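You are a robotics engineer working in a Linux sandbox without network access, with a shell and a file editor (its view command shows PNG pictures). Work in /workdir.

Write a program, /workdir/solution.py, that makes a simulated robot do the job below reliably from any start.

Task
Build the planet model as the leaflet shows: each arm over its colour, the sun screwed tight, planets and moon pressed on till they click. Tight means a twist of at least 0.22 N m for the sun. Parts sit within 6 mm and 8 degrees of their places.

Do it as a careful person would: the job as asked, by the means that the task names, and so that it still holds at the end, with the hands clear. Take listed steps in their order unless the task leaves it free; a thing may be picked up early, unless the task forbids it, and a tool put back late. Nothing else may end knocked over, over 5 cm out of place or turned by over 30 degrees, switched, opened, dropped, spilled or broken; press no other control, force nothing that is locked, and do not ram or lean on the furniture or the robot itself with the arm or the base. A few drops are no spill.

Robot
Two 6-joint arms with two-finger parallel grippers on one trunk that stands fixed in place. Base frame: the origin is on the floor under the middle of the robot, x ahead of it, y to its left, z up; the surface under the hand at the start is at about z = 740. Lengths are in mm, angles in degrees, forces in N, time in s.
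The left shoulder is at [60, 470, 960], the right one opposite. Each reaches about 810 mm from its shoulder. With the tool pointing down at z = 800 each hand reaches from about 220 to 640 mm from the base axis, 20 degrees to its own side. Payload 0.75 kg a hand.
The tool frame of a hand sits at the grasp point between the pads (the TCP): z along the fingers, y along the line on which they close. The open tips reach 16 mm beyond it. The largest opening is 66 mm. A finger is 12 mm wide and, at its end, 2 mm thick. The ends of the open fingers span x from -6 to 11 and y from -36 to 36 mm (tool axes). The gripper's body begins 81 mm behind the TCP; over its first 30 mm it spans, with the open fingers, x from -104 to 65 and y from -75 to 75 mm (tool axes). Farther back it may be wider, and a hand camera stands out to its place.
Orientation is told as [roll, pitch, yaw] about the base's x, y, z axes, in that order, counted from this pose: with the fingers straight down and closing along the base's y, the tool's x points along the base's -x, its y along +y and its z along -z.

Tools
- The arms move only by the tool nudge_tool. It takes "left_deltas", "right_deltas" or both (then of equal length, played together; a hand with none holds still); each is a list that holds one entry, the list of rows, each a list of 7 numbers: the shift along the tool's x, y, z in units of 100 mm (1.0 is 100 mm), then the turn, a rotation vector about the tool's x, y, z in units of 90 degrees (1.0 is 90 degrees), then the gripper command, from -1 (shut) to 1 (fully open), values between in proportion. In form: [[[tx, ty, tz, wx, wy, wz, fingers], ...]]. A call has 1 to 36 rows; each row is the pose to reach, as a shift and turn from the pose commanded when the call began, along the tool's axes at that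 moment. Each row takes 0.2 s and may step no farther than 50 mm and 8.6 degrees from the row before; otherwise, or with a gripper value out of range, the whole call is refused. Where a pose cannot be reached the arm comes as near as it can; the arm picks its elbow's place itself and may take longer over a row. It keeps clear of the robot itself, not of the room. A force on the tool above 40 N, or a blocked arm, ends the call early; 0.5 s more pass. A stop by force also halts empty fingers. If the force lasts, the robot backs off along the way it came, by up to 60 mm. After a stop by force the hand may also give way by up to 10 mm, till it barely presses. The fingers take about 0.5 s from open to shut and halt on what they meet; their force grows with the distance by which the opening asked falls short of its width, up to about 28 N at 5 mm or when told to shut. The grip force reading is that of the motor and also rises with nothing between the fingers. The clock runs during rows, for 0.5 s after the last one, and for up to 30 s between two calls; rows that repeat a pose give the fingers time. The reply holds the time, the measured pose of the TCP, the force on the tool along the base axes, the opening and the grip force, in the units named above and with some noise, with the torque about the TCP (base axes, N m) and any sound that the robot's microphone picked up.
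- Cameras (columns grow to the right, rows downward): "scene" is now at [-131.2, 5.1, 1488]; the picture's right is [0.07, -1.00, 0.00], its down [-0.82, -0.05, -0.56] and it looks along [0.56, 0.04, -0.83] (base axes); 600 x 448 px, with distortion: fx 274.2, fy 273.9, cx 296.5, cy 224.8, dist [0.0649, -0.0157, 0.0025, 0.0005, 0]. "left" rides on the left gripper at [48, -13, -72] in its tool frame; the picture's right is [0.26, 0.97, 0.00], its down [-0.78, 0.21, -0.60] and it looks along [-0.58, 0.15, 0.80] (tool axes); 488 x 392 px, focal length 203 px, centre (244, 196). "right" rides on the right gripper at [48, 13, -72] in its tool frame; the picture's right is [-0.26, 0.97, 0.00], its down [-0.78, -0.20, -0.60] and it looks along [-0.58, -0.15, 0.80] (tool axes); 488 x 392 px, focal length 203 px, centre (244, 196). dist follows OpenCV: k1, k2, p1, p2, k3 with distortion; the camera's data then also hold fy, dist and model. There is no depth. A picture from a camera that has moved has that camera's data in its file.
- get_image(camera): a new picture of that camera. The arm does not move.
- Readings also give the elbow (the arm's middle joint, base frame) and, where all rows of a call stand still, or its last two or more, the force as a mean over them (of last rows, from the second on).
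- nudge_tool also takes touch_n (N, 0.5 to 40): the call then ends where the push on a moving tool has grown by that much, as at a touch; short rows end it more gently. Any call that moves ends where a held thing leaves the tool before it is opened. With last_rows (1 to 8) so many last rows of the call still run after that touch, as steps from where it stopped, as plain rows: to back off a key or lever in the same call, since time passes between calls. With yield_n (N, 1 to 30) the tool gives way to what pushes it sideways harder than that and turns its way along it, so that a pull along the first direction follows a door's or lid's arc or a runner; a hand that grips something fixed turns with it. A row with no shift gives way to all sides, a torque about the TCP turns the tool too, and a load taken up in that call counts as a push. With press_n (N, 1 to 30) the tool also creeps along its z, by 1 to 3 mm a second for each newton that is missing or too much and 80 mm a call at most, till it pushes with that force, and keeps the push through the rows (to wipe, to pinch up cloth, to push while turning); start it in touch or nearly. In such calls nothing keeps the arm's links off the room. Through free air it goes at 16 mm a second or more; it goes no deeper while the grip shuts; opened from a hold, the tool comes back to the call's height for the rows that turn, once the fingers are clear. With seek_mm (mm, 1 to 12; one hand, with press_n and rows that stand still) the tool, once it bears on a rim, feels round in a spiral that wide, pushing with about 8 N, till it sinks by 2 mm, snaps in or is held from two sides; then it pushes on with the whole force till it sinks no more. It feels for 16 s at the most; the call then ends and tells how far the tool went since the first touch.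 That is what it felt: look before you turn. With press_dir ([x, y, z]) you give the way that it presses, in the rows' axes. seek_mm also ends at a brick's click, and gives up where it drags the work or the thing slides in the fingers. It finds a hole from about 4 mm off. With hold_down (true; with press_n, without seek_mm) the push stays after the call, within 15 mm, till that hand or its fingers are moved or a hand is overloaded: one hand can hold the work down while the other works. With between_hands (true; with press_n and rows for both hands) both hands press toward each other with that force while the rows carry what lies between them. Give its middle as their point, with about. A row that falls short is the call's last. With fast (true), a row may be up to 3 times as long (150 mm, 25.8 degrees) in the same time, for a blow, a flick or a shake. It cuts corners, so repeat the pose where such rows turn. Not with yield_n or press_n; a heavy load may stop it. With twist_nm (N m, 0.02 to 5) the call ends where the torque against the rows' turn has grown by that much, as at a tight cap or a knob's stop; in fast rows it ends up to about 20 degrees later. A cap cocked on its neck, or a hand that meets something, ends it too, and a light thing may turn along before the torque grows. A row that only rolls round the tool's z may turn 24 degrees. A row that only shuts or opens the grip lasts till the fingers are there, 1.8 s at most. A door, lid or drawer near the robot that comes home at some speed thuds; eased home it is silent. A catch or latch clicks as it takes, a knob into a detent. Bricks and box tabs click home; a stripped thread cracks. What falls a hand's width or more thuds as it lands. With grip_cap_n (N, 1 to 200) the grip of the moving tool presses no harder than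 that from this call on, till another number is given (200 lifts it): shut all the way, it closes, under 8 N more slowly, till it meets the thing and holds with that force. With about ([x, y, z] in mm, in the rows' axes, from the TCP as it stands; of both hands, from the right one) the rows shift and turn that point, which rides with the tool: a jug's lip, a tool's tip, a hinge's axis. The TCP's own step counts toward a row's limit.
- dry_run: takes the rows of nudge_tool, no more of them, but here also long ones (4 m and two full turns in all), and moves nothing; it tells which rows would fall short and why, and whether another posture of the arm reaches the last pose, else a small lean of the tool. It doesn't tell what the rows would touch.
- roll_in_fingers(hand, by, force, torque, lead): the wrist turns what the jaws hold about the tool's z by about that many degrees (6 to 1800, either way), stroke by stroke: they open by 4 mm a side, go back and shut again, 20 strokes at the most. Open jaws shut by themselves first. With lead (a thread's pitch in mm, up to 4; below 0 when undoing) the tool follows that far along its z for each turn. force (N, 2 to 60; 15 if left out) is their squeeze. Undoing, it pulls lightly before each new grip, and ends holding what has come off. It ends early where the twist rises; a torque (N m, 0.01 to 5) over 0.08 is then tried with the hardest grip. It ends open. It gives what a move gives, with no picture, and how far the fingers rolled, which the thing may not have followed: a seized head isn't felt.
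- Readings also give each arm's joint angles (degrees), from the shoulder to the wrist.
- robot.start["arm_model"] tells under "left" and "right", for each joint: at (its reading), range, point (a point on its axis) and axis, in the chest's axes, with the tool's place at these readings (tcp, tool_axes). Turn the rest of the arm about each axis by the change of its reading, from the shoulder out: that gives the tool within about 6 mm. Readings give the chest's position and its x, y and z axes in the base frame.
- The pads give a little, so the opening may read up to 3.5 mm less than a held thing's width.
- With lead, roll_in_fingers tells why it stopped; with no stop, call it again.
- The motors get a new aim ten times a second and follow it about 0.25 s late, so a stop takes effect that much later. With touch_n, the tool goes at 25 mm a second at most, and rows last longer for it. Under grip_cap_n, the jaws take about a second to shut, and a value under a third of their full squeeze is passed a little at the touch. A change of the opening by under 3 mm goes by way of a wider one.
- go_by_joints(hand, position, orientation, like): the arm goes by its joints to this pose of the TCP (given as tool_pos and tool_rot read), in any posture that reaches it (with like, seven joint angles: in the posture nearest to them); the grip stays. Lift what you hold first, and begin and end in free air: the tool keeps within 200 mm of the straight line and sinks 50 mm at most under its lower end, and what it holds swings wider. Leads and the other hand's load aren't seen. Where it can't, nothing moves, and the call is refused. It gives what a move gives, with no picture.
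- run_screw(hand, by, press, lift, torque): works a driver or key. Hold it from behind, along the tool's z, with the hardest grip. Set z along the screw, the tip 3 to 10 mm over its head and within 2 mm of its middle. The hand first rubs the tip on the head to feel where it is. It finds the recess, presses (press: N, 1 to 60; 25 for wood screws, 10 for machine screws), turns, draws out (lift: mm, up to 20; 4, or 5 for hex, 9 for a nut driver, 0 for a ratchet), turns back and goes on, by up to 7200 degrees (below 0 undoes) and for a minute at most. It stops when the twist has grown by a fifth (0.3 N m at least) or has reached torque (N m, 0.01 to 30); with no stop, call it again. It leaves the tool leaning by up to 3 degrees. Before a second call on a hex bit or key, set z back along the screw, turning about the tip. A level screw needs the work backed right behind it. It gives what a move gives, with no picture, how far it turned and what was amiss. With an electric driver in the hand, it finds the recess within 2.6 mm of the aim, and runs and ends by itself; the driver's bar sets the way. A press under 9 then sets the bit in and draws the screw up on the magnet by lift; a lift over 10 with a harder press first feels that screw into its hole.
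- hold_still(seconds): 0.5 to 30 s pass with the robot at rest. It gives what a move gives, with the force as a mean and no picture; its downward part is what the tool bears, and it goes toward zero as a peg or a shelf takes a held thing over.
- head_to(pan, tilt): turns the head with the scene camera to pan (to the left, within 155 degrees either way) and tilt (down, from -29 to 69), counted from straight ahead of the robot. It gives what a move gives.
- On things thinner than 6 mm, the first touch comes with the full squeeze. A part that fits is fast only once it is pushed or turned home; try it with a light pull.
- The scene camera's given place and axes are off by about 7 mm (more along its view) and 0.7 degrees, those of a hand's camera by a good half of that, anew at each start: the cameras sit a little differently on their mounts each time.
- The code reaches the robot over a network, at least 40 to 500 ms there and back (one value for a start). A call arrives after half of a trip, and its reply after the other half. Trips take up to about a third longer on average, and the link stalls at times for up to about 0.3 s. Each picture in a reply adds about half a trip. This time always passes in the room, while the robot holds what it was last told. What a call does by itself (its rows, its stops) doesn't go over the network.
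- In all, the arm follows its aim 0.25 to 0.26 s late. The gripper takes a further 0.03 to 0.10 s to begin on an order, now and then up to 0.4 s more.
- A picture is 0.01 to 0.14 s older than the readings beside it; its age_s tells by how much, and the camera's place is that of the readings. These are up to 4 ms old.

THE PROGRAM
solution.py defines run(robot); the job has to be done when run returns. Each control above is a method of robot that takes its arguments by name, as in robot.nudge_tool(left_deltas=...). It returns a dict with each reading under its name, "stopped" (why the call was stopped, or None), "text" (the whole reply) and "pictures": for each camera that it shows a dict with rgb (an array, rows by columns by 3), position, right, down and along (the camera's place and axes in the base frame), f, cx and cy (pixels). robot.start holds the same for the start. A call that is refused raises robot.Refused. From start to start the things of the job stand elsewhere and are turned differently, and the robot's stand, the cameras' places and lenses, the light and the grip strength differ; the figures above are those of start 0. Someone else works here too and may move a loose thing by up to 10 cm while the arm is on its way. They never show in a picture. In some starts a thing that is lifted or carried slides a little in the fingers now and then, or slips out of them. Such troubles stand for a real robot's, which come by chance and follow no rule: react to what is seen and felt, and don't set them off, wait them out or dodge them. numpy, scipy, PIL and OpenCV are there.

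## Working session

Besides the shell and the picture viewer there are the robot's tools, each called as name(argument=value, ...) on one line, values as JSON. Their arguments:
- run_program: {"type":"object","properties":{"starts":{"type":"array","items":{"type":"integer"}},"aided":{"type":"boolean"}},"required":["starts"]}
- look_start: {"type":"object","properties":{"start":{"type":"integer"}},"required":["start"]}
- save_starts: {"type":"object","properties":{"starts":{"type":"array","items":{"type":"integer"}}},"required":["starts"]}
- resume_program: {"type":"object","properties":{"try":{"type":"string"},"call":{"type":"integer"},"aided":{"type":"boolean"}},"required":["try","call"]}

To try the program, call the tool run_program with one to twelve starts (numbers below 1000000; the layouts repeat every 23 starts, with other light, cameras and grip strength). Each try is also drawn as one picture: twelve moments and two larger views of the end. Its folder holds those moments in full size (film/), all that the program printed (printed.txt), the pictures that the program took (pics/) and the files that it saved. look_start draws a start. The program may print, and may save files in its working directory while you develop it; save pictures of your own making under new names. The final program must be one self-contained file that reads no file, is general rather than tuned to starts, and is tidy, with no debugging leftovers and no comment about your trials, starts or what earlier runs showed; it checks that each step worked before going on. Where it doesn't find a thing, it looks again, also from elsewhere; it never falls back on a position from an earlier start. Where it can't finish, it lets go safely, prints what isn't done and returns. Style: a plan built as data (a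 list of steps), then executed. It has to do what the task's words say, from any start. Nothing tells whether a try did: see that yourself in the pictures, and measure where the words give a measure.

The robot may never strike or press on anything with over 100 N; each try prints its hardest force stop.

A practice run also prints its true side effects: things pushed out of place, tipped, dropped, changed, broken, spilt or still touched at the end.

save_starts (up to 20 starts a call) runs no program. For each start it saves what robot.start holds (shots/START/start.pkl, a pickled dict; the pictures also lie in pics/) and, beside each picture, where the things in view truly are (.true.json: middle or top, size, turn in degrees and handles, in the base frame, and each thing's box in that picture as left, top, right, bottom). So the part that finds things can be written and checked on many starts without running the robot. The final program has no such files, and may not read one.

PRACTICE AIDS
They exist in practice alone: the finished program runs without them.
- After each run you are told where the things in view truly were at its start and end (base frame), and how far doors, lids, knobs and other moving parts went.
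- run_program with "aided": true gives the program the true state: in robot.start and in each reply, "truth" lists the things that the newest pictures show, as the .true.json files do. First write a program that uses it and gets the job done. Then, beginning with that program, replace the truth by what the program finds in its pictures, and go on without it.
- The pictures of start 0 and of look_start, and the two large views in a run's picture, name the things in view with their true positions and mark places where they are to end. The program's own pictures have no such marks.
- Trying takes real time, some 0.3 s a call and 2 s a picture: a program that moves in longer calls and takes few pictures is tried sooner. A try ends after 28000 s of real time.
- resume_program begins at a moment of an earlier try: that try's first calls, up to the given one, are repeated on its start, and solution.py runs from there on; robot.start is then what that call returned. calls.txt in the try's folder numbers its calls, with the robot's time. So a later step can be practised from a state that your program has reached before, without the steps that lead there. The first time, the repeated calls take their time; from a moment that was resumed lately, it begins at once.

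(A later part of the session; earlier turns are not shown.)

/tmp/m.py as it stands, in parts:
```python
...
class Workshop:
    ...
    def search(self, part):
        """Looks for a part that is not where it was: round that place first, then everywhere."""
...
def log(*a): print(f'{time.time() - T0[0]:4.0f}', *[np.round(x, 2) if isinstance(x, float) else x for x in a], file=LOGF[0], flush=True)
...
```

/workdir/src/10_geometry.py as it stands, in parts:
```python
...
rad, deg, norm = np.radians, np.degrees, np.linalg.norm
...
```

run_program(starts=[200,201,202,203,204,205,206,208])

```text
start 200: the program ran to its end; ended at 1775 s after 1054 calls; force stops 0; side effects: none; picture: runs/036_start200/film.png
truly, at the start (base frame, mm): star dial middle [562.0, 83.0, 802.0], turned 6.0 degrees; yellow arm middle [527.0, 417.0, 799.0], turned 1.0 degrees; orange arm middle [514.0, 297.0, 791.0], turned 1.0 degrees; red arm middle [500.0, 377.0, 791.0], turned 1.0 degrees; blue arm middle [333.0, 171.0, 780.0], turned 112.0 degrees; green arm middle [349.0, 304.0, 772.0], turned -163.0 degrees; grey arm middle [357.0, 456.0, 768.0], turned 50.0 degrees; planet ring middle [527.0, -196.0, 757.0], turned -93.0 degrees; brass collar middle [415.0, 535.0, 747.0], turned -156.0 degrees; yellow planet middle [370.0, -153.0, 761.0], turned 108.0 degrees; orange planet middle [455.0, -255.0, 770.0], turned 152.0 degrees; red planet middle [407.0, 15.0, 752.0], turned -68.0 degrees; blue planet middle [663.0, -276.0, 750.0], turned 70.0 degrees; white moon middle [458.0, -405.0, 750.0], turned 125.0 degrees; green planet middle [629.0, -70.0, 754.0], turned -118.0 degrees; sun middle [632.0, -130.0, 779.0], turned 167.0 degrees
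truly, at the end (base frame, mm): star dial middle [320.0, 7.0, 802.0], turned 7.0 degrees; yellow arm middle [351.0, 79.0, 821.0], turned 67.0 degrees; orange arm middle [296.0, -50.0, 825.0], turned -113.0 degrees; red arm middle [290.0, 48.0, 837.0], turned 127.0 degrees; blue arm middle [352.0, -35.0, 844.0], turned -54.0 degrees; green arm middle [351.0, 11.0, 848.0], turned 6.0 degrees; grey arm middle [298.0, 5.0, 855.0], turned -174.0 degrees; planet ring middle [383.0, 154.0, 894.0], turned 27.0 degrees; brass collar middle [320.0, 8.0, 847.0], turned 174.0 degrees; yellow planet middle [383.0, 155.0, 888.0], turned 9.0 degrees; orange planet middle [270.0, -113.0, 888.0], turned 159.0 degrees; red planet middle [257.0, 92.0, 888.0], turned 102.0 degrees; blue planet middle [371.0, -60.0, 888.0], turned -53.0 degrees; white moon middle [387.0, -82.0, 888.0], turned 116.0 degrees; green planet middle [386.0, 15.0, 888.0], turned -59.0 degrees; grey planet middle [271.0, 3.0, 887.0], turned 158.0 degrees
While trying to put on the blue arm: the left arm stopped early (stopped in row 6 (left hand): the held thing left the tool; the commanded pose is now the measured one).
While trying to press on the green planet: the right arm stopped early (out of reach).
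The planet model is built.

start 201: the program ran to its end; ended at 2008 s after 954 calls; force stops 0; side effects: none; picture: runs/036_start201/film.png
truly, at the start (base frame, mm): star dial middle [456.0, 30.0, 802.0], turned 112.0 degrees; yellow arm middle [513.0, 370.0, 799.0], turned 0.0 degrees; orange arm middle [498.0, 250.0, 791.0], turned 0.0 degrees; red arm middle [645.0, 178.0, 785.0], turned 79.0 degrees; blue arm middle [488.0, 210.0, 786.0], turned 0.0 degrees; green arm middle [384.0, 506.0, 772.0], turned 171.0 degrees; grey arm middle [388.0, 350.0, 768.0], turned -88.0 degrees; planet ring middle [520.0, -250.0, 757.0], turned -90.0 degrees; brass collar middle [745.0, 293.0, 747.0], turned -176.0 degrees; yellow planet middle [617.0, -365.0, 767.0], turned -82.0 degrees; orange planet middle [648.0, 42.0, 764.0], turned 23.0 degrees; red planet middle [309.0, -295.0, 752.0], turned 73.0 degrees; blue planet middle [441.0, -143.0, 760.0], turned -175.0 degrees; green planet middle [326.0, -377.0, 754.0], turned 3.0 degrees; grey planet middle [291.0, -186.0, 751.0], turned 164.0 degrees; sun middle [541.0, -153.0, 779.0], turned 55.0 degrees
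truly, at the end (base frame, mm): star dial middle [358.0, -13.0, 802.0], turned 111.0 degrees; yellow arm middle [281.0, -2.0, 821.0], turned 171.0 degrees; orange arm middle [420.0, -23.0, 825.0], turned -9.0 degrees; red arm middle [326.0, -53.0, 837.0], turned -129.0 degrees; blue arm middle [391.0, 28.0, 844.0], turned 50.0 degrees; green arm middle [347.0, 15.0, 848.0], turned 110.0 degrees; grey arm middle [365.0, -35.0, 855.0], turned -70.0 degrees; planet ring middle [200.0, 10.0, 894.0], turned -61.0 degrees; brass collar middle [357.0, -14.0, 847.0], turned -171.0 degrees; yellow planet middle [200.0, 11.0, 888.0], turned 13.0 degrees; orange planet middle [486.0, -33.0, 888.0], turned -17.0 degrees; red planet middle [291.0, -96.0, 888.0], turned 108.0 degrees; blue planet middle [411.0, 52.0, 888.0], turned 145.0 degrees; green planet middle [335.0, 49.0, 888.0], turned -22.0 degrees; grey planet middle [374.0, -61.0, 887.0], turned -161.0 degrees; sun middle [358.0, -13.0, 887.0], turned 121.0 degrees
While trying to find the dial and the parts: the dial has moved while it was looked at.
The planet model is built.

start 202: the program ran to its end; ended at 1612 s after 818 calls; force stops 0; side effects: none; picture: runs/036_start202/film.png
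truly, at the start (base frame, mm): star dial middle [628.0, 72.0, 802.0], turned -83.0 degrees; yellow arm middle [563.0, 420.0, 799.0], turned 0.0 degrees; orange arm middle [548.0, 300.0, 791.0], turned 0.0 degrees; red arm middle [536.0, 380.0, 791.0], turned 0.0 degrees; blue arm middle [416.0, 201.0, 780.0], turned -88.0 degrees; green arm middle [347.0, 392.0, 772.0], turned -93.0 degrees; grey arm middle [508.0, 340.0, 774.0], turned 0.0 degrees; planet ring middle [570.0, -200.0, 757.0], turned -90.0 degrees; brass collar middle [581.0, 341.0, 753.0], turned 16.0 degrees; yellow planet middle [565.0, -352.0, 755.0], turned -162.0 degrees; orange planet middle [396.0, -60.0, 764.0], turned -94.0 degrees; red planet middle [451.0, -48.0, 752.0], turned 93.0 degrees; blue planet middle [371.0, -177.0, 749.0], turned 51.0 degrees; white moon middle [593.0, -127.0, 756.0], turned 128.0 degrees; green planet middle [442.0, -363.0, 754.0], turned -111.0 degrees; grey planet middle [704.0, -381.0, 751.0], turned 128.0 degrees
truly, at the end (base frame, mm): star dial middle [342.0, 0.0, 802.0], turned -83.0 degrees; yellow arm middle [414.0, -30.0, 821.0], turned -23.0 degrees; orange arm middle [284.0, 24.0, 825.0], turned 157.0 degrees; red arm middle [383.0, 31.0, 837.0], turned 37.0 degrees; blue arm middle [299.0, -31.0, 844.0], turned -144.0 degrees; green arm middle [345.0, -30.0, 848.0], turned -84.0 degrees; grey arm middle [341.0, 22.0, 855.0], turned 95.0 degrees; planet ring middle [490.0, -61.0, 894.0], turned -60.0 degrees; brass collar middle [343.0, 1.0, 847.0], turned -65.0 degrees; yellow planet middle [490.0, -62.0, 888.0], turned -107.0 degrees; orange planet middle [222.0, 50.0, 888.0], turned -43.0 degrees; red planet middle [427.0, 64.0, 888.0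], turned 38.0 degrees; blue planet middle [274.0, -49.0, 888.0], turned 121.0 degrees; white moon middle [252.0, -65.0, 888.0], turned -166.0 degrees; green planet middle [349.0, -66.0, 888.0], turned -30.0 degrees; grey planet middle [338.0, 50.0, 887.0], turned -136.0 degrees
The planet model is built.

start 203: the program ran to its end; ended at 1332 s after 744 calls; force stops 0; side effects: none; picture: runs/036_start203/film.png
truly, at the start (base frame, mm): star dial middle [522.0, 33.0, 802.0], turned -91.0 degrees; yellow arm middle [513.0, 370.0, 799.0], turned 0.0 degrees; orange arm middle [330.0, 278.0, 785.0], turned 77.0 degrees; red arm middle [486.0, 330.0, 791.0], turned 0.0 degrees; blue arm middle [488.0, 210.0, 786.0], turned 0.0 degrees; green arm middle [390.0, 442.0, 772.0], turned -130.0 degrees; grey arm middle [298.0, 98.0, 768.0], turned -4.0 degrees; planet ring middle [520.0, -250.0, 757.0], turned -90.0 degrees; brass collar middle [662.0, 84.0, 747.0], turned -21.0 degrees; yellow planet middle [458.0, -401.0, 761.0], turned -95.0 degrees; orange planet middle [522.0, -136.0, 770.0], turned 116.0 degrees; red planet middle [586.0, -316.0, 758.0], turned -137.0 degrees; blue planet middle [335.0, -294.0, 754.0], turned -12.0 degrees; green planet middle [575.0, -118.0, 754.0], turned 155.0 degrees; grey planet middle [625.0, -418.0, 751.0], turned -28.0 degrees; sun middle [347.0, -162.0, 773.0], turned -94.0 degrees
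truly, at the end (base frame, mm): star dial middle [328.0, 0.0, 802.0], turned -90.0 degrees; yellow arm middle [395.0, -38.0, 821.0], turned -30.0 degrees; orange arm middle [274.0, 31.0, 825.0], turned 150.0 degrees; red arm middle [372.0, 25.0, 837.0], turned 30.0 degrees; blue arm middle [282.0, -27.0, 844.0], turned -150.0 degrees; green arm middle [328.0, -31.0, 848.0], turned -91.0 degrees; grey arm middle [329.0, 22.0, 855.0], turned 89.0 degrees; planet ring middle [466.0, -79.0, 894.0], turned -90.0 degrees; brass collar middle [328.0, 0.0, 847.0], turned 6.0 degrees; yellow planet middle [467.0, -79.0, 888.0], turned -6.0 degrees; orange planet middle [215.0, 64.0, 888.0], turned 115.0 degrees; red planet middle [419.0, 53.0, 888.0], turned -18.0 degrees; blue planet middle [255.0, -42.0, 888.0], turned 2.0 degrees; white moon middle [231.0, -55.0, 888.0], turned -77.0 degrees; green planet middle [327.0, -66.0, 888.0], turned -162.0 degrees; grey planet middle [329.0, 50.0, 887.0], turned 16.0 degrees
The planet model is built.

start 204: the program ran to its end; ended at 1510 s after 856 calls; force stops 0; side effects: none; picture: runs/036_start204/film.png
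truly, at the start (base frame, mm): star dial middle [574.0, 4.0, 802.0], turned 11.0 degrees; yellow arm middle [513.0, 370.0, 799.0], turned 0.0 degrees; orange arm middle [498.0, 250.0, 791.0], turned 0.0 degrees; red arm middle [371.0, 283.0, 785.0], turned -67.0 degrees; blue arm middle [488.0, 210.0, 786.0], turned 0.0 degrees; green arm middle [466.0, 410.0, 778.0], turned 0.0 degrees; grey arm middle [408.0, 128.0, 768.0], turned -82.0 degrees; planet ring middle [520.0, -250.0, 757.0], turned -90.0 degrees; brass collar middle [565.0, 291.0, 753.0], turned 170.0 degrees; yellow planet middle [621.0, -332.0, 767.0], turned -99.0 degrees; orange planet middle [564.0, -148.0, 770.0], turned -10.0 degrees; red planet middle [398.0, 9.0, 752.0], turned -7.0 degrees; blue planet middle [299.0, -148.0, 754.0], turned 128.0 degrees; white moon middle [419.0, -72.0, 750.0], turned -154.0 degrees; green planet middle [488.0, -417.0, 754.0], turned 168.0 degrees; sun middle [381.0, -307.0, 773.0], turned -90.0 degrees
truly, at the end (base frame, mm): star dial middle [343.0, -6.0, 802.0], turned 10.0 degrees; yellow arm middle [369.0, 67.0, 821.0], turned 71.0 degrees; orange arm middle [323.0, -65.0, 825.0], turned -109.0 degrees; red arm middle [310.0, 33.0, 837.0], turned 131.0 degrees; blue arm middle [378.0, -47.0, 844.0], turned -50.0 degrees; green arm middle [373.0, -1.0, 848.0], turned 9.0 degrees; grey arm middle [321.0, -9.0, 855.0], turned -171.0 degrees; planet ring middle [397.0, 145.0, 894.0], turned -166.0 degrees; brass collar middle [343.0, -5.0, 847.0], turned 168.0 degrees; yellow planet middle [397.0, 145.0, 888.0], turned 16.0 degrees; orange planet middle [300.0, -128.0, 888.0], turned 60.0 degrees; red planet middle [274.0, 75.0, 888.0], turned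 2.0 degrees; blue planet middle [397.0, -70.0, 888.0], turned 167.0 degrees; white moon middle [415.0, -91.0, 888.0], turned -160.0 degrees; green planet middle [408.0, 5.0, 888.0], turned 133.0 degrees; grey planet middle [294.0, -13.0, 887.0], turned -43.0 degrees
The planet model is built.

start 205: the program ran to its end; ended at 1651 s after 916 calls; force stops 0; side effects: none; picture: runs/036_start205/film.png
truly, at the start (base frame, mm): star dial middle [421.0, -83.0, 802.0], turned -18.0 degrees; yellow arm middle [513.0, 270.0, 799.0], turned 0.0 degrees; orange arm middle [498.0, 150.0, 791.0], turned 0.0 degrees; red arm middle [486.0, 230.0, 791.0], turned 0.0 degrees; blue arm middle [302.0, 169.0, 780.0], turned -31.0 degrees; green arm middle [433.0, 409.0, 772.0], turned -146.0 degrees; grey arm middle [458.0, 190.0, 774.0], turned 0.0 degrees; planet ring middle [520.0, -350.0, 757.0], turned -90.0 degrees; brass collar middle [691.0, 194.0, 747.0], turned 94.0 degrees; yellow planet middle [386.0, -294.0, 761.0], turned 161.0 degrees; orange planet middle [598.0, -491.0, 764.0], turned -152.0 degrees; red planet middle [509.0, -463.0, 758.0], turned -77.0 degrees; blue planet middle [672.0, -252.0, 754.0], turned -174.0 degrees; white moon middle [414.0, -439.0, 756.0], turned 25.0 degrees; green planet middle [359.0, -476.0, 754.0], turned -141.0 degrees; grey planet middle [433.0, -267.0, 757.0], turned 83.0 degrees
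truly, at the end (base frame, mm): star dial middle [335.0, -11.0, 802.0], turned -18.0 degrees; yellow arm middle [393.0, 41.0, 821.0], turned 42.0 degrees; orange arm middle [289.0, -53.0, 825.0], turned -138.0 degrees; red arm middle [325.0, 38.0, 837.0], turned 103.0 degrees; blue arm middle [346.0, -63.0, 844.0], turned -78.0 degrees; green arm middle [364.0, -21.0, 848.0], turned -19.0 degrees; grey arm middle [314.0, -4.0, 855.0], turned 161.0 degrees; planet ring middle [453.0, 96.0, 894.0], turned 59.0 degrees; brass collar middle [336.0, -11.0, 847.0], turned 14.0 degrees; yellow planet middle [454.0, 97.0, 888.0], turned -67.0 degrees; orange planet middle [239.0, -99.0, 888.0], turned -52.0 degrees; red planet middle [313.0, 92.0, 888.0], turned -95.0 degrees; blue planet middle [353.0, -93.0, 888.0], turned -88.0 degrees; green planet middle [398.0, -32.0, 888.0], turned -114.0 degrees; grey planet middle [288.0, 5.0, 887.0], turned 140.0 degrees; sun middle [335.0, -11.0, 887.0], turned -173.0 degrees
While trying to press on the orange planet: the orange planet does not go on.
The planet model is built.

start 206: the program ran to its end; ended at 1544 s after 784 calls; force stops 0; side effects: none; picture: runs/036_start206/film.png
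truly, at the start (base frame, mm): star dial middle [549.0, -59.0, 802.0], turned -175.0 degrees; yellow arm middle [513.0, 270.0, 799.0], turned 0.0 degrees; orange arm middle [339.0, 34.0, 785.0], turned -66.0 degrees; red arm middle [486.0, 230.0, 791.0], turned 0.0 degrees; blue arm middle [488.0, 110.0, 786.0], turned 0.0 degrees; green arm middle [403.0, 395.0, 772.0], turned 158.0 degrees; grey arm middle [606.0, 119.0, 774.0], turned -116.0 degrees; planet ring middle [520.0, -350.0, 757.0], turned -90.0 degrees; brass collar middle [323.0, 207.0, 747.0], turned 64.0 degrees; yellow planet middle [587.0, -238.0, 767.0], turned -179.0 degrees; orange planet middle [423.0, -205.0, 764.0], turned -5.0 degrees; red planet middle [327.0, -99.0, 752.0], turned -35.0 degrees; blue planet middle [663.0, -219.0, 754.0], turned 47.0 degrees; white moon middle [464.0, -516.0, 750.0], turned -144.0 degrees; green planet middle [351.0, -329.0, 754.0], turned -107.0 degrees; grey planet middle [568.0, -295.0, 757.0], turned 150.0 degrees
truly, at the end (base frame, mm): star dial middle [321.0, -21.0, 802.0], turned -175.0 degrees; yellow arm middle [288.0, -92.0, 821.0], turned -115.0 degrees; orange arm middle [347.0, 35.0, 825.0], turned 65.0 degrees; red arm middle [350.0, -63.0, 837.0], turned -55.0 degrees; blue arm middle [290.0, 22.0, 844.0], turned 125.0 degrees; green arm middle [290.0, -24.0, 848.0], turned -176.0 degrees; grey arm middle [343.0, -20.0, 855.0], turned 4.0 degrees; planet ring middle [254.0, -167.0, 894.0], turned -61.0 degrees; brass collar middle [320.0, -22.0, 847.0], turned 22.0 degrees; yellow planet middle [254.0, -167.0, 888.0], turned 155.0 degrees; orange planet middle [375.0, 97.0, 888.0], turned -61.0 degrees; red planet middle [382.0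, -108.0, 888.0], turned -92.0 degrees; blue planet middle [273.0, 48.0, 888.0], turned 110.0 degrees; white moon middle [257.0, 70.0, 888.0], turned -35.0 degrees; green planet middle [255.0, -27.0, 888.0], turned -88.0 degrees; grey planet middle [371.0, -18.0, 887.0], turned 139.0 degrees
The planet model is built.

start 208: the program ran to its end; ended at 1570 s after 921 calls; force stops 0; side effects: none; picture: runs/036_start208/film.png
truly, at the start (base frame, mm): star dial middle [575.0, -20.0, 802.0], turned -90.0 degrees; yellow arm middle [563.0, 320.0, 799.0], turned 0.0 degrees; orange arm middle [420.0, 330.0, 785.0], turned 68.0 degrees; red arm middle [394.0, 124.0, 785.0], turned -10.0 degrees; blue arm middle [346.0, -96.0, 780.0], turned -16.0 degrees; green arm middle [774.0, 267.0, 772.0], turned -89.0 degrees; grey arm middle [547.0, 264.0, 774.0], turned 143.0 degrees; planet ring middle [570.0, -300.0, 757.0], turned -90.0 degrees; brass collar middle [348.0, 212.0, 747.0], turned 151.0 degrees; yellow planet middle [532.0, -223.0, 767.0], turned 154.0 degrees; orange planet middle [716.0, -146.0, 764.0], turned -17.0 degrees; red planet middle [505.0, -154.0, 752.0], turned -54.0 degrees; blue planet middle [664.0, -154.0, 754.0], turned 101.0 degrees; white moon middle [660.0, -336.0, 756.0], turned -129.0 degrees; green planet middle [463.0, -185.0, 760.0], turned -3.0 degrees; grey planet middle [388.0, -469.0, 751.0], turned -84.0 degrees
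truly, at the end (base frame, mm): star dial middle [335.0, -11.0, 802.0], turned -90.0 degrees; yellow arm middle [402.0, -49.0, 821.0], turned -30.0 degrees; orange arm middle [280.0, 20.0, 825.0], turned 150.0 degrees; red arm middle [378.0, 14.0, 837.0], turned 30.0 degrees; blue arm middle [289.0, -38.0, 844.0], turned -150.0 degrees; green arm middle [335.0, -42.0, 848.0], turned -90.0 degrees; grey arm middle [335.0, 11.0, 855.0], turned 89.0 degrees; planet ring middle [473.0, -91.0, 894.0], turned -61.0 degrees; brass collar middle [335.0, -11.0, 847.0], turned 82.0 degrees; yellow planet middle [473.0, -90.0, 888.0], turned -176.0 degrees; orange planet middle [222.0, 54.0, 888.0], turned 87.0 degrees; red planet middle [426.0, 42.0, 888.0], turned -55.0 degrees; blue planet middle [262.0, -53.0, 888.0], turned 129.0 degrees; white moon middle [238.0, -66.0, 888.0], turned -100.0 degrees; green planet middle [334.0, -77.0, 888.0], turned 12.0 degrees; grey planet middle [336.0, 39.0, 887.0], turned -69.0 degrees
While trying to press on the blue planet: the blue planet does not go on.
The planet model is built.
```

View /workdir/runs/036_start200/film.png

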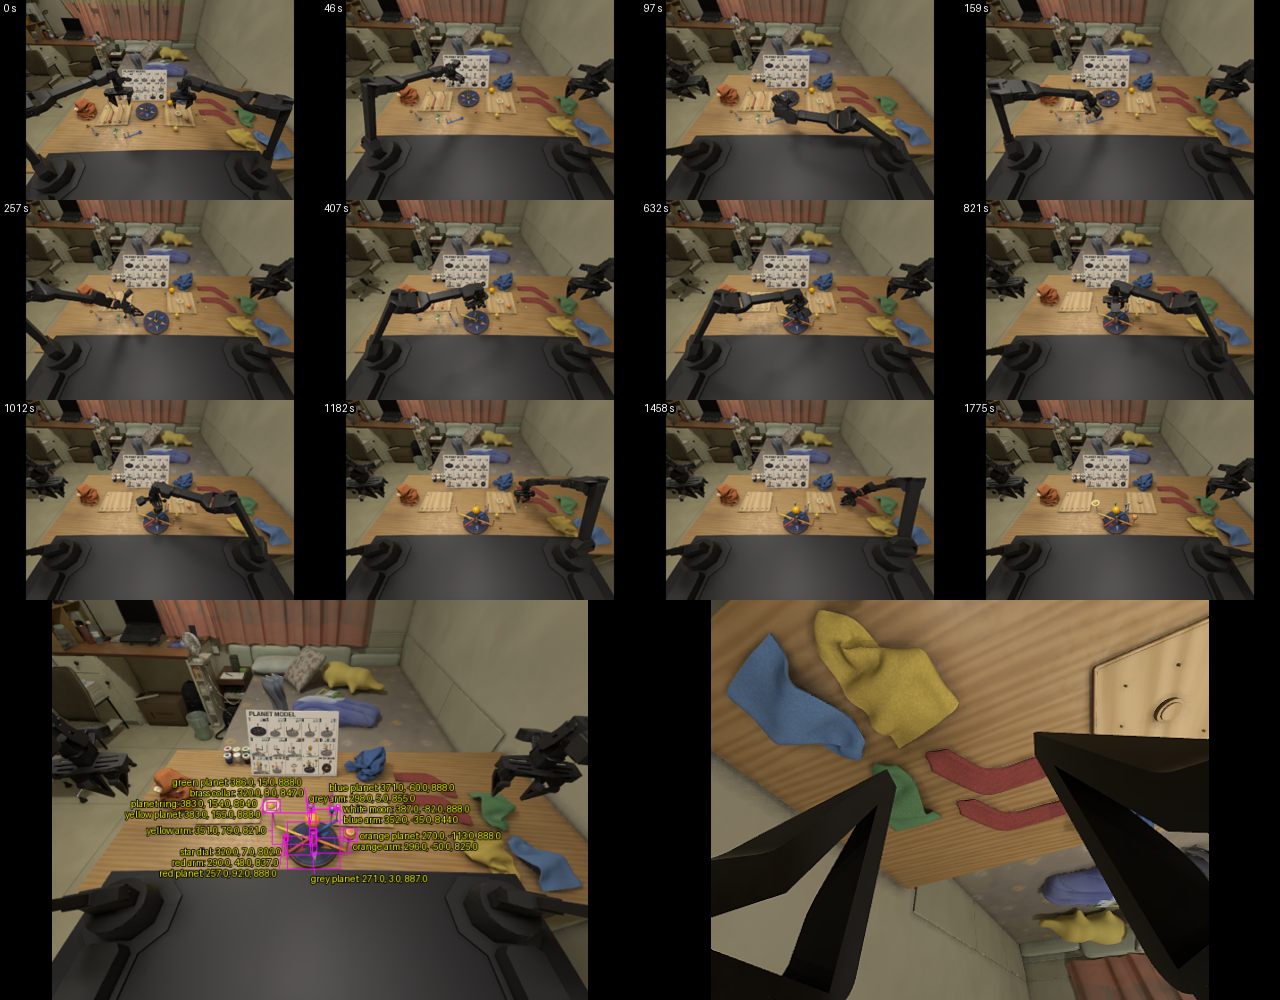

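```bash
cd /workdir; ls runs/036_start200; for s in 200 201 202 203 204 205 206 208; do echo "== $s"; grep "dial again\|calibrated\|TROUBLE\|drag\|blocked\|missed\|real" runs/036_start$s/log.txt | cut -c1-170; grep "  stroke" runs/036_start$s/log.txt | tail -1;  grep "twist" runs/036_start$s/log.txt | tail -3 | tr '\n' ' '; echo; done
```

```text
calls.txt
ck_1008.pkl
ck_1036.pkl
ck_1039.pkl
ck_1042.pkl
ck_1045.pkl
ck_1046.pkl
ck_1049.pkl
ck_1052.pkl
ck_1053.pkl
ck_1054.pkl
ck_120.pkl
ck_168.pkl
ck_199.pkl
ck_228.pkl
ck_255.pkl
ck_316.pkl
ck_349.pkl
ck_381.pkl
ck_407.pkl
ck_584.pkl
ck_751.pkl
ck_779.pkl
ck_78.pkl
ck_806.pkl
ck_882.pkl
ck_910.pkl
ck_957.pkl
film
film.png
log.txt
pics
printed.txt
rec00.pkl
rec01.pkl
solution.py
== 200
 138 dial again [ 0.  -0.1  0. ] -0.03
 140 calibrated 17 [0.4 0.4 0.4 0.5] [562.8  82.9 760.5] 6.41
 498 calibrated 31 [0.4 0.5 0.5 0.5] [322.7   8.1 760.6] 6.82
 696 TROUBLE the left arm stopped early (stopped in row 6 (left hand): the held thing left the tool; the commanded pose is now the measured one) call 265 
 717 missed blue arm 
 724 missed blue arm 
1458 drag green planet right -11.58 [35. 68. 39. -0. 38.  0.]
1593 TROUBLE the right arm stopped early (out of reach) call 660 
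2519 real 2519 {'nudge_tool': 2170, 'head_to': 3, 'get_image': 194} calls 1054
1445   stroke 2212 0.42 [0.4 0.6 5.8] 50.3 
1440      twist -74 0.21 1442      twist -69 0.29 1445      twist -64 0.36 
== 201
 173 dial again [49.1 27.7  0. ] -0.16
 173 TROUBLE the dial has moved while it was looked at call 79 
 356 dial again [-0. -0.  0.] 0.03
 357 calibrated 18 [0.5 0.7 0.7 1. ] [504.7  55.  760.5] 111.28
 546 calibrated 32 [0.6 0.6 0.7 1. ] [357.2 -14.  760.4] 110.61
2599 real 2599 {'nudge_tool': 2279, 'head_to': 5, 'get_image': 238} calls 954
1835   stroke 2218 0.44 [-0.  -0.9  8. ] 50.2 
1830      twist -74 0.25 1833      twist -69 0.3 1835      twist -64 0.39 
== 202
 166 dial again [-0. -0.  0.] 0.0
 166 calibrated 18 [0.6 0.6 0.8 1.3] [628.   68.1 760.5] -82.98
 522 calibrated 32 [0.6 0.7 0.7 1.4] [343.   -1.2 760.6] -83.86
2134 real 2134 {'nudge_tool': 1816, 'head_to': 3, 'get_image': 182} calls 818
1512   stroke 2202 0.38 [ 0.7 -2.2  6.6] 50.4 
1506      twist -102 0.09 1509      twist -84 0.27 1512      twist -79 0.34 
== 203
 141 dial again [-0.  0.  0.] 0.01
 142 calibrated 18 [0.4 0.4 0.7 0.7] [521.1  30.4 760.5] -91.54
 436 calibrated 32 [0.5 0.6 0.6 0.7] [329.8  -2.8 760.5] -91.34
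1815 real 1815 {'nudge_tool': 1530, 'head_to': 2, 'get_image': 150} calls 744
1309   stroke 2200 0.43 [-0.5 -0.2  3. ] 50.1 
1302      twist -92 0.26 1305      twist -87 0.26 1309      twist -82 0.38 
== 204
 157 dial again [ 0.1 -0.   0. ] 0.0
 159 calibrated 18 [0.5 0.6 0.6 0.9] [572.3   8.6 760.5] 11.08
 422 drag white moon left -11.79 [-56.  66.  37.   0.  59.  -0.]
 619 calibrated 32 [0.6 0.6 0.7 1. ] [341.5  -2.2 760.5] 10.7
2012 real 2012 {'nudge_tool': 1706, 'head_to': 3, 'get_image': 173} calls 856
1549   stroke 2196 0.39 [ 0.4 -0.5  5. ] 50.2 
1543      twist -92 0.22 1546      twist -87 0.26 1549      twist -82 0.36 
== 205
 152 dial again [-0. -0.  0.] 0.01
 154 calibrated 18 [0.8 0.8 0.9 1.3] [425.9 -78.5 760.5] -17.18
 408 calibrated 32 [0.7 0.8 0.9 1.2] [339.6  -6.1 760.5] -16.75
1968 TROUBLE the orange planet does not go on call 789 
2239 real 2239 {'nudge_tool': 1944, 'head_to': 2, 'get_image': 161} calls 916
1401   stroke 2204 0.43 [-0.5 -1.   7.2] 50.3 
1395      twist -87 0.24 1398      twist -82 0.32 1401      twist -77 0.39 
== 206
 164 dial again [ 0. -0.  0.] -0.02
 165 calibrated 18 [0.5 0.6 0.6 1. ] [550.9 -56.  760.5] -174.52
 520 calibrated 32 [0.6 0.6 0.7 1. ] [323.7 -19.3 760.4] -174.24
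2065 real 2065 {'nudge_tool': 1766, 'head_to': 3, 'get_image': 174} calls 784
1524   stroke 2199 0.41 [ 0.3 -1.2  7.6] 50.4 
1517      twist -87 0.28 1521      twist -82 0.3 1524      twist -77 0.38 
== 208
 150 dial again [-0.  0.  0.] 0.01
 151 calibrated 18 [0.6 0.7 0.7 0.8] [582.1 -19.2 760.5] -89.77
 408 calibrated 32 [0.7 0.7 0.8 0.9] [342.5  -9.6 760.6] -90.12
 657 drag green arm left -10.36 [-13.  68.  47.  -0.  16.   0.]
 686   dragged [-41.8   5.8  -1.6] [ 8.2 -3.5  0.5] 
 691 missed green arm 
 695 missed green arm 
 697 missed green arm 
 700 missed green arm 
 702 missed green arm 
1768 TROUBLE the blue planet does not go on call 712 
2160 real 2160 {'nudge_tool': 1901, 'head_to': 2, 'get_image': 166} calls 921
1414   stroke 2201 0.47 [ 0.6 -1.4  7.7] 50.0 
1410      twist -84 0.22 1411      twist -79 0.32 1414      twist -74 0.4 
```

```bash
cd /workdir; f() { grep -v "   dip\|twist\|lower\|stroke" runs/036_start$1/log.txt | awk -v a=$2 -v b=$3 '$1>=a && $1<=b' | cut -c1-190; }; f 200 1440 1900; echo; f 205 1850 2120
```

```text
1454   after [ 1.1 -0.5  0.4] [0. 0. 0.] 0.82 
1454 CHECKPOINT step 10 call 584
1454 plan green planet right 10.2 [ 33.  66.  41.  10.  40. -18.] [   2.   36.  105.   46.   50. -125.] lean 34
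1458   seen [ 2.7  5.6 -7.5] [-48.5 123.5] 0.67 
1458 drag green planet right -11.58 [35. 68. 39. -0. 38.  0.]
1464   seen [-2.6 -6.8  7.2] 0.83 
1478 found green planet [630.7 -70.3 757.6] [0. 0.] 0.82 
1478 plan green planet right 2.6 [ 39.  67.  42. -24.  38.  39.] [ 47.  35.  77.  38.  49. -71.] lean 38
1485   seen [ 1.   0.2 -0.7] [0. 0.] 0.73 
1495   grip 18.4 [ 1.6 -0.2  8.2] [4.5 0.6 8. ] [-8.  -6.9  3.2]
1501   held [-2.7  0.1 -1.7] [ -0.  -28.5   0. ] 0.42 
1507   held [0.4 0.1 0.3] [-0.   0.1  0. ] 0.4 
1507   dial 15 [ 2.7 -1.2 -0.1] 3.97
1510   held [-0.1 -0.   0. ] [-0. -0.  0.] 0.4 
1510   dial 0 [ 3.8 -1.3 -0.1] 5.46
1510   pin [ 0.3 -0.   0. ] 0.35 
1533      push [-0.9 -0.6 -9.1] [1.5 3.1 1.6] False
1533    peck [0. 0.] [-0.9 -0.6 -9.1] [1.5 3.1 1.6] False 
1537   held [-0.7 -0.2  0.9] [-0.  -6.8 -0. ] 0.49 
1549    peck [-1.  0.] [ -0.3  -0.2 -10.1] [ 6.1 10.2  1.5] False 
1553   held [-0.  0.  0.] [-0.  -0.4 -0. ] 0.5 
1570    peck [1.2 0. ] [ -1.  -2. -10.] [5.3 9.7 1.3] False 
1574   held [-0.  0.  0.] [ 0.  -0.7 -0. ] 0.47 
1588    peck [ 0.  -1.5] [ -1.5  -1.9 -10.3] [6.8 9.7 0. ] False 
1592   held [-0. -0.  0.] [ 0.1 -0.7 -0. ] 0.55 
1593 TROUBLE the right arm stopped early (out of reach) call 660 
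1598   held [ 0. -0.  0.] [ 0.  -0.4 -0. ] 0.53 
1620   held [-0.1  0.   0. ] [ 0.  -0.7 -0. ] 0.55 
1632   down [ 1.  -0.8 -2.4] [ 0.4 -0.1 -0.7] [-0.7  0.1  5.2]
1637 plan green planet right 1.3 [ 19.  31. 106.  -7.  36.  37.] [57. 49. 44. -3. 80. 20.] lean 8
1642   seen [ 1.5 -0.8 -8.3] [18.3 72. ] 0.9 
1643 plan green planet right 8.3 [14. 42. 88.  6. 63. 49.] [ 21.  41. 121. -82.  61. 159.] lean 60
1651   seen [-0.1 -0.3 -0.5] [18.4 71.9] 0.9 
1661   grip 18.0 [ 2.5 -0.3 10.3] [ 2.2 -0.2  8.9] [2.5 1.4 5. ]
1666   held [ 0.5 -0.2  0.2] [-0.9  1.9  2.1] 0.73 
1672   held [ 0.1  0.  -0. ] [-0.  0.  0.] 0.71 
1683   down [ 1.5 -1.9 -0.1] [-1.  -0.4 -0.2] [-5.2  1.6  9.3]
1687 plan green planet right 1.3 [ -4.  27. 114. -12.  36.  72.] [57. 49. 44. -3. 80. 20.] lean 8
1694   seen [-0.4  0.8 -0.3] [-37.1   0. ] 0.88 
1699   grip 18.1 [ 2.8 -0.4  8. ] [ 2.8 -0.5  7.6] [2.  0.4 5.7]
1703   held [-0.   0.2  0.1] [ 0.1 -0.5 -0. ] 0.64 
1710   held [ 0.  -0.   0.1] [ 0.1 -0.  -0. ] 0.67 
1710   dial 0 [-124.    80.    -0.1] 15.0
1713   held [-0. -0.  0.] [ 0.1 -0.  -0. ] 0.67 
1714   dial 0 [-122.    82.    -0.1] 15.0
1714   pin [ 0.3 -0.   0. ] 0.34 
1732      push [ 0.2 -1.1 -1.6] [ 0.2  0.1 -1.7] False
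1734      push [ 0.  -1.2 -1.1] [-1.9 -1.8 -0.1] False
1734    peck [0. 0.] [ 0.  -1.2 -1.1] [-1.9 -1.8 -0.1] False 
1737   held [-0.1  0.   0. ] [ 0.   0.1 -0. ] 0.67 
1771    peck [-1.  0.] [ 1.6 -0.8 -8.1] [6.  9.7 2.8] True 
1776   after [ 0.1 -0.1 -0.3] [0. 0. 0.] 0.77 
1776 CHECKPOINT step 11 call 751
1776 plan grey planet right 1.3 [ 13.  38.  93.   6.  43. -36.] [67. 32. 74. -4. 68. 32.] lean 8
1784   seen [ 0.2 -0.  -0.1] [0. 0.] 0.65 
1793   grip 13.1 [ 2.2 -0.1 10.2] [ 1.8 -0.  10. ] [-0.7 -0.5  2. ]
1796   held [0.1 0.1 0. ] [ 0.   0.6 -0. ] 0.53 
1802   held [ 0.3 -0.   0.2] [ 0.  -0.9 -0. ] 0.5 
1802   dial 77 [ 0.3 -0.4  0. ] 0.84
1804   held [-0.2 -0.1 -0.1] [-0.   0.7  0. ] 0.44 
1804   dial 74 [-0.1  0.   0. ] 0.05
1804   pin [-0.1 -1.1  0.2] 0.2 
1820    peck [0. 0.] [ 1.   0.2 -8. ] [ 0.8  3.8 10.4] True 
1826   after [-0.   0.1 -0. ] [0. 0. 0.] 0.42 
1826 CHECKPOINT step 12 call 779
1826 plan white moon right 1.6 [  7.  29. 111.  10.  36. -61.] [50. 30. 77.  0. 65. -3.] lean 8
1834   seen [ 0.5 -0.1 -0.2] [0. 0.] 0.66 
1841   grip 11.3 [ 1.8  0.4 12.5] [ 1.6  0.2 12.3] [0.1 0.8 2.2]
1845   held [ 0.2 -0.2  0.1] [ 0.1 -0.2 -0. ] 0.54 
1849   held [ 0. -0.  0.] [ 0.  -0.2 -0. ] 0.54 
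1849   dial 79 [ 0.6 -0.3  0. ] 0.03
1852   held [ 0. -0.  0.] [ 0.  -0.1 -0. ] 0.54 
1852   dial 85 [-0.3  0.2  0. ] 0.02
1852   pin [-0.1 -0.4  0. ] 0.39 
1867    peck [0. 0.] [ 0.7 -0.2 -7.9] [1.4 1.6 8.8] True 
1873   after [-0.2 -0.3 -0.1] [0. 0. 0.] 0.61 
1873 CHECKPOINT step 13 call 806
1875 plan blue planet right 18.5 [ 22.  64.  44. -16.  57.  64.] [  6.  32. 110.  34.  29. -61.] lean 90
1889   seen [ 2.2  3.  -0.4] [30.2 70. ] 0.68 

1865      push [ 1.3  1.1 -8.5] [-0.6 -0.7 12.1] False
1867      push [ 1.4  1.  -8.6] [ 0.7  2.1 16.3] False
1870      push [ 1.8  0.9 -8.6] [ 0.5  2.2 19.8] False
1870    peck [ 0.  -1.5] [ 1.8  0.9 -8.6] [ 0.5  2.2 19.8] False 
1874   held [-0.   0.  -0.1] [ 0.  0. -0.] 0.65 
1893      push [ 3.5  1.5 -8.7] [ 1.3 -0.7 15.2] False
1895      push [ 3.6  1.4 -8.8] [ 2.2  1.6 17.9] False
1898      push [ 3.7  1.3 -8.7] [ 0.7 -1.2 16.8] False
1898    peck [0.  1.5] [ 3.7  1.3 -8.7] [ 0.7 -1.2 16.8] False 
1901   held [ 0.2 -0.1  0.1] [0.1 6.  0.1] 0.66 
1934      push [ 1.4  0.1 -8.7] [ 0.7 -0.4 16.6] False
1938      push [ 1.6 -0.  -8.8] [-0.3 -0.3 13.4] False
1941      push [ 1.7 -0.2 -8.8] [-1.1 -2.2 12.6] False
1941    peck [-1.8 -0.8] [ 1.7 -0.2 -8.8] [-1.1 -2.2 12.6] False 
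1945   held [-0.3  0.4 -0.1] [-0. -0.  0.] 0.6 
1961      push [ 1.7  0.  -8.9] [ 0.4 -1.5 10.5] False
1964      push [ 1.8  0.  -9. ] [ 1.   0.3 14.1] False
1964    peck [1.5 1.2] [ 1.8  0.  -9. ] [ 1.   0.3 14.1] False 
1968   held [0.1 0.  0.1] [-0. -0.  0.] 0.63 
1968 TROUBLE the orange planet does not go on call 789 
1972   held [0.1 0.1 0. ] [-0. -0.  0.] 0.68 
1985   held [ 0.1 -0.1  0.1] [-1.2  2.4  0.3] 0.65 
1995   down [ 0.8 -0.2 -1.3] [ 0.6 -0.  -1. ] [ 1.1 -0.3  8.1]
2000 plan orange planet right 1.0 [ 37.  36.  95.   8.  45. -53.] [ 63.  13. 105.   2.  55. -11.] lean 8
2005   seen [-0.8  0.1 -0.7] [129.7   0. ] 0.6 
2016   grip 38.4 [3.1 0.5 9.3] [2.7 0.5 8.7] [ 1.1  0.  11.2]
2021   held [-1.1 -0.2  1.7] [ 0.5  2.7 -0. ] 0.61 
2026   held [-0.1 -0.1 -0.2] [-0. -0. -0.] 0.56 
2026   dial 0 [-31.7 -28.3  -0. ] -2.62
2029   held [ 0.4 -0.   0.2] [ 0.  0. -0.] 0.52 
2029   dial 12 [-23.2 -53.5  -0. ] -17.23
2029   pin [0.2 0.1 0. ] 0.31 
2060    peck [0. 0.] [ 1.4 -0.5 -9.1] [-1.9 -0.1 13.9] True 
2066   after [ 0.7  0.2 -0.1] [0. 0. 0.] 0.63 
2066 CHECKPOINT step 16 call 838
2066 plan red planet right 1.8 [  -8.   37.   97.   31.   48. -105.] [67. 43. 57. -4. 57. 10.] lean 23
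2074   seen [-0.2  0.8  0.7] [0. 0.] 0.85 
2093   grip 15.2 [ 1.6 -0.3 10.5] [ 1.3 -0.6  9.8] [ 0.7 -1.9  6. ]
2097   held [0.2 0.  0.1] [ 0.  -0.9 -0. ] 0.69 
2107   held [-0. -0.  0.] [ 0.  -0.1 -0. ] 0.69 
2107   dial 0 [-128.   62.   -0.] -35.0
2109   held [-0.  0. -0.] [ 0.   0.1 -0. ] 0.69 
2109   dial 20 [-3.8  9.2 -0. ] -13.61
2109   pin [0.4 0.7 0. ] 0.58 
```

```bash
cd /workdir; f() { grep -v "   dip\|twist\|lower\|stroke" runs/036_start$1/log.txt | awk -v a=$2 -v b=$3 '$1>=a && $1<=b' | cut -c1-190; }; f 208 1620 1900; echo; f 204 380 500; grep -c peck runs/036_*/log.txt; grep -c "   press" runs/036_*/log.txt
```

```text
1626   held [ 0.1 -0.   0.1] [-0.1 -0.4  0.1] 0.76 
1626   dial 69 [0.5 0.3 0. ] 0.03
1628   held [-0.1 -0.  -0. ] [-0.   0.1  0. ] 0.73 
1628   dial 75 [ 0.1 -0.2  0. ] 0.07
1628   pin [-4.7 -3.8 -0.2] 0.28 
1643      push [ 1.1  0.8 -0.5] [-0.2  0.8 10.1] False
1643    peck [0. 0.] [ 1.1  0.8 -0.5] [-0.2  0.8 10.1] False 
1647   held [-0.1 -0.  -0. ] [ 0.   0.4 -0. ] 0.74 
1661      push [ 0.5 -0.4 -0.4] [ 0.4  1.7 10.7] False
1661    peck [-1.  0.] [ 0.5 -0.4 -0.4] [ 0.4  1.7 10.7] False 
1665   held [-0. -0.  0.] [ 0.   0.1 -0. ] 0.7 
1676      push [ 1.2  0.5 -0.7] [ 0.8  0.8 10.3] False
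1676    peck [1.2 0. ] [ 1.2  0.5 -0.7] [ 0.8  0.8 10.3] False 
1680   held [ 0.1 -0.   0. ] [ 0.1  1.  -0.1] 0.71 
1693      push [ 0.2  0.3 -0.7] [-0.1  3.7  8.3] False
1693    peck [ 0.  -1.5] [ 0.2  0.3 -0.7] [-0.1  3.7  8.3] False 
1697   held [-0.  0. -0.] [ 0.1  0.8 -0. ] 0.74 
1715      push [ 0.2  0.1 -1.6] [1.4 4.9 5.9] False
1719      push [-3.3 -0.4 -7.2] [0.2 3.7 6.1] False
1723      push [-3.4 -0.5 -7.4] [ 0.8  5.1 11.2] False
1723    peck [0.  1.5] [-3.4 -0.5 -7.4] [ 0.8  5.1 11.2] False 
1727   held [-0.1 -0.  -0.1] [ 0.   0.7 -0. ] 0.74 
1739      push [ 0.9 -0.5 -0.5] [-0.1  2.8 11.1] False
1739    peck [-1.8 -0.8] [ 0.9 -0.5 -0.5] [-0.1  2.8 11.1] False 
1742   held [-0.  0. -0.] [ 0.   0.8 -0. ] 0.73 
1755      push [-1.3  0.2 -4.5] [0.6 6.9 3.3] False
1759      push [-2.7 -0.1 -6.9] [1.1 4.7 4.6] False
1764      push [-2.8 -0.3 -7.2] [1.6 5.9 8. ] False
1764    peck [1.5 1.2] [-2.8 -0.3 -7.2] [1.6 5.9 8. ] False 
1768   held [-0. -0. -0.] [ 0.   0.8 -0. ] 0.71 
1768 TROUBLE the blue planet does not go on call 712 
1773   held [0.  0.1 0. ] [-0.   0.6  0. ] 0.63 
1783   held [0.3 0.2 0.2] [ 0.  -0.2 -0. ] 0.6 
1794   down [ 3.1  1.6 -1.1] [ 0.7 -0.2 -0.7] [-5.8 -1.9  6. ]
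1798 plan blue planet right 1.3 [ 37.  38.  93.   9.  46. -69.] [65. 22. 91. -5. 61. 38.] lean 8
1805   seen [ 0.8 -1.5 -1. ] [99.7  0. ] 0.8 
1812   grip 19.0 [ 2.9 -0.5  7.4] [ 1.7 -0.3  7.1] [ 0.9 -0.2  0.9]
1816   held [0.8 0.  0.5] [-0.   0.2  0. ] 0.7 
1820   held [0.  0.1 0.1] [-0.  0.  0.] 0.42 
1820   dial 68 [-1.1 -0.5  0. ] 0.35
1823   held [-0.1  0.  -0. ] [ 0.1 -0.5 -0. ] 0.6 
1823   dial 57 [-0.3  0.2  0. ] 0.05
1823   pin [-1.4 -0.2  0.2] 0.37 
1843    peck [0. 0.] [ 1.1 -0.4 -8.2] [2.1 2.  9.8] True 
1848   after [ 0.3  0.3 -0. ] [0. 0. 0.] 0.49 
1848 CHECKPOINT step 14 call 753
1848 plan yellow planet right 0.8 [28. 45. 74. -2. 53. 14.] [42. 41. 57.  0. 74. -3.] lean 8
1855   seen [-0.9 -1.1 -0.4] [0. 0.] 0.86 
1861   grip 38.4 [2.8 0.3 7.6] [2.5 0.  7.2] [0.4 0.5 2.3]
1866   held [0.1 0.  0.1] [ 0.  -0.2  0. ] 0.76 
1869   held [-0.   0.1  0.1] [ 0.1  0.4 -0. ] 0.76 
1869   dial 39 [ 0.4 -0.2  0. ] 0.18
1872   held [-0.  -0.1  0.1] [0.  0.3 0. ] 0.77 
1872   dial 39 [ 0.1 -0.2  0. ] -0.0
1872   pin [-0.4 -0.3  0. ] 0.49 
1898    peck [0. 0.] [ 1.1 -0.1 -8.5] [ 3.   2.6 11.8] True 

 384   held [ 0.  -0.1  0. ] [-0.   0.3 -0. ] 0.6 
 390   held [0.1 0.  0. ] [-0.   0.  -0.1] 0.71 
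 407   down [ 1.2 -0.4  0.4] [-0.1 -0.5 -0.4] [ 2.9 -1.8  7.5]
 413 plan white moon right 3.6 [ 48.  51.  65.  -0.  63. -26.] [-7. 35. 98. -0. 47. 15.] lean 0
 421   seen [ 2.3 -1.1 -9. ] [179.7 167.9] 0.55 
 422 drag white moon left -11.79 [-56.  66.  37.   0.  59.  -0.]
 434   seen [-1.4  0.   7.7] 0.74 
 456 found white moon [417.6 -67.6 753.6] [0. 0.] 0.74 
 456 plan white moon right 3.6 [ 48.  51.  65.  -0.  63. -26.] [-7. 35. 98. -0. 47. 15.] lean 0
 465   seen [ 0.1 -0.3 -0.2] [0. 0.] 0.66 
 474   grip 11.4 [ 2.5 -0.1 11.3] [ 2.1 -0.5 10.5] [-2.5 -4.4  2.3]
 479   held [0.3 0.3 0.2] [-0.  0.  0.] 0.52 
 486   held [-0.   0.1  0. ] [ 0.  -0.3 -0. ] 0.48 
 500   down [-0.9 -0.5 -1.7] [ 1.7  0.1 -0.8] [-0.8  0.2 15.4]
runs/036_start200/log.txt:22
runs/036_start201/log.txt:17
runs/036_start202/log.txt:15
runs/036_start203/log.txt:15
runs/036_start204/log.txt:17
runs/036_start205/log.txt:23
runs/036_start206/log.txt:15
runs/036_start208/log.txt:24
runs/036_start200/log.txt:0
runs/036_start201/log.txt:0
runs/036_start202/log.txt:0
runs/036_start203/log.txt:0
runs/036_start204/log.txt:0
runs/036_start205/log.txt:0
runs/036_start206/log.txt:0
runs/036_start208/log.txt:0
```

```bash
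cd /workdir; cat > t60.py <<'EOF'
import glob,re,numpy as np,sys
np.set_printoptions(precision=2,suppress=True,linewidth=200)
rows=[]
for f in sorted(glob.glob('runs/03[0-9]_*/log.txt')+glob.glob('runs/02[5-9]_*/log.txt')+glob.glob('runs/04*/log.txt')):
    name=None;cur=None
    for l in open(f):
        m=re.search(r' plan (\w+ \w+)',l)
        if m: name=m[1];cur=None
        m=re.search(r'  pin \[(.*?)\] (\S+)',l)
        if m: cur=[f.split('/')[1],name,np.array(m[1].split(),float),float(m[2]),[]];rows.append(cur)
        m=re.search(r' peck \[(.*?)\] \[(.*?)\] \[.*?\] (True|False)',l)
        if m and cur: cur[4].append((np.array(m[2].split(),float)[2].item(),m[3]=='True'))
print(len(rows))
for n in sorted({r[1] for r in rows}):
    a=np.array([r[2] for r in rows if r[1]==n and r[4] and r[4][0][1]]);c=[r[3] for r in rows if r[1]==n]
    print(n,len(a),'of',len(c),'mean',a.mean(0),'sd',a.std(0),'max',abs(a).max(0),'clear',np.percentile(c,[5,50]))
for r in rows:
    if np.linalg.norm(r[2])>2.8 or len(r[4])>2: print(r[0],r[1],r[2],r[3],[(z,int(s)) for z,s in r[4]])
EOF
python3 t60.py
```

```text
216
blue planet 25 of 31 mean [-1.02 -0.78  0.04] sd [0.49 1.09 0.1 ] max [2.1 5.8 0.2] clear [0.29 0.42]
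green planet 28 of 36 mean [-0.31 -0.96  0.05] sd [0.85 0.45 0.14] max [3.8 2.  0.2] clear [0.27 0.37]
grey planet 28 of 34 mean [-0.07 -1.19  0.08] sd [0.3  0.33 0.13] max [0.6 1.8 0.2] clear [0.23 0.35]
orange planet 21 of 28 mean [0.05 0.58 0.05] sd [0.7  0.59 0.11] max [2.3 2.1 0.2] clear [0.31 0.52]
red planet 23 of 27 mean [-0.01  0.24  0.01] sd [0.67 0.58 0.12] max [1.3 1.2 0.2] clear [0.32 0.58]
white moon 27 of 30 mean [-0.07 -0.97  0.08] sd [0.4  0.45 0.12] max [0.9 2.2 0.2] clear [0.33 0.42]
yellow planet 22 of 30 mean [-0.56  0.87  0.05] sd [1.27 1.49 0.13] max [6.  7.  0.5] clear [0.28 0.54]
028_start25 grey planet [-0.4 -3.   0. ] 0.41 [(-8.3, 0)]
028_start25 white moon [-0.5 -1.8  0. ] 0.43 [(-2.5, 0), (-2.8, 0), (-5.8, 0)]
029_start51 grey planet [ 0.4 -1.9  0.2] 0.42 [(-2.0, 0), (-2.2, 0), (-2.4, 0), (-7.0, 0)]
029_start56 yellow planet [-0. -0.  0.] 0.54 [(-1.7, 0), (-1.5, 0), (-6.8, 0)]
029_start64 grey planet [-0.2 -1.4  0. ] 0.45 [(-2.6, 0), (-2.8, 0), (-3.1, 0)]
031_start82 yellow planet [-0.3 -0.2  0. ] 0.56 [(-1.0, 0), (-0.8, 0), (-8.0, 1)]
033_start101 red planet [ 2.   1.5 -0.2] 0.59 [(-0.6, 0), (-0.6, 0), (-0.6, 0), (-7.2, 1)]
033_start99 blue planet [-2.  -5.8  0.2] 0.45 [(-7.6, 1)]
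033_start99 yellow planet [-6.   7.   0.5] 0.59 [(-8.1, 1)]
035_start129 red planet [-0.1  0.6  0. ] 0.36 [(-9.5, 0), (-9.6, 0), (-9.7, 0), (-9.6, 0), (-9.4, 0), (-9.7, 0), (-3.5, 0)]
035_start131 green planet [-3.8 -2.   0. ] 0.33 [(-8.7, 1)]
035_start131 yellow planet [ 0.5  2.9 -0.2] 0.19 [(-1.7, 0), (-8.2, 1)]
035_start131 orange planet [-0.   0.8  0. ] 0.28 [(-2.6, 0), (-2.6, 0), (-9.1, 1)]
036_start200 green planet [ 0.3 -0.   0. ] 0.35 [(-9.1, 0), (-10.1, 0), (-10.0, 0), (-10.3, 0)]
036_start200 orange planet [0.2 0.3 0. ] 0.34 [(-1.8, 0), (-1.5, 0), (-8.5, 1)]
036_start205 orange planet [1.3 7.  0. ] 0.34 [(-8.8, 0), (-8.7, 0), (-8.8, 0), (-8.6, 0), (-8.7, 0), (-8.8, 0), (-9.0, 0)]
036_start208 blue planet [-4.7 -3.8 -0.2] 0.28 [(-0.5, 0), (-0.4, 0), (-0.7, 0), (-0.7, 0), (-7.4, 0), (-0.5, 0), (-7.2, 0)]
036_start208 orange planet [-0.5  0.5  0. ] 0.49 [(-1.2, 0), (-1.5, 0), (-7.5, 1)]
```

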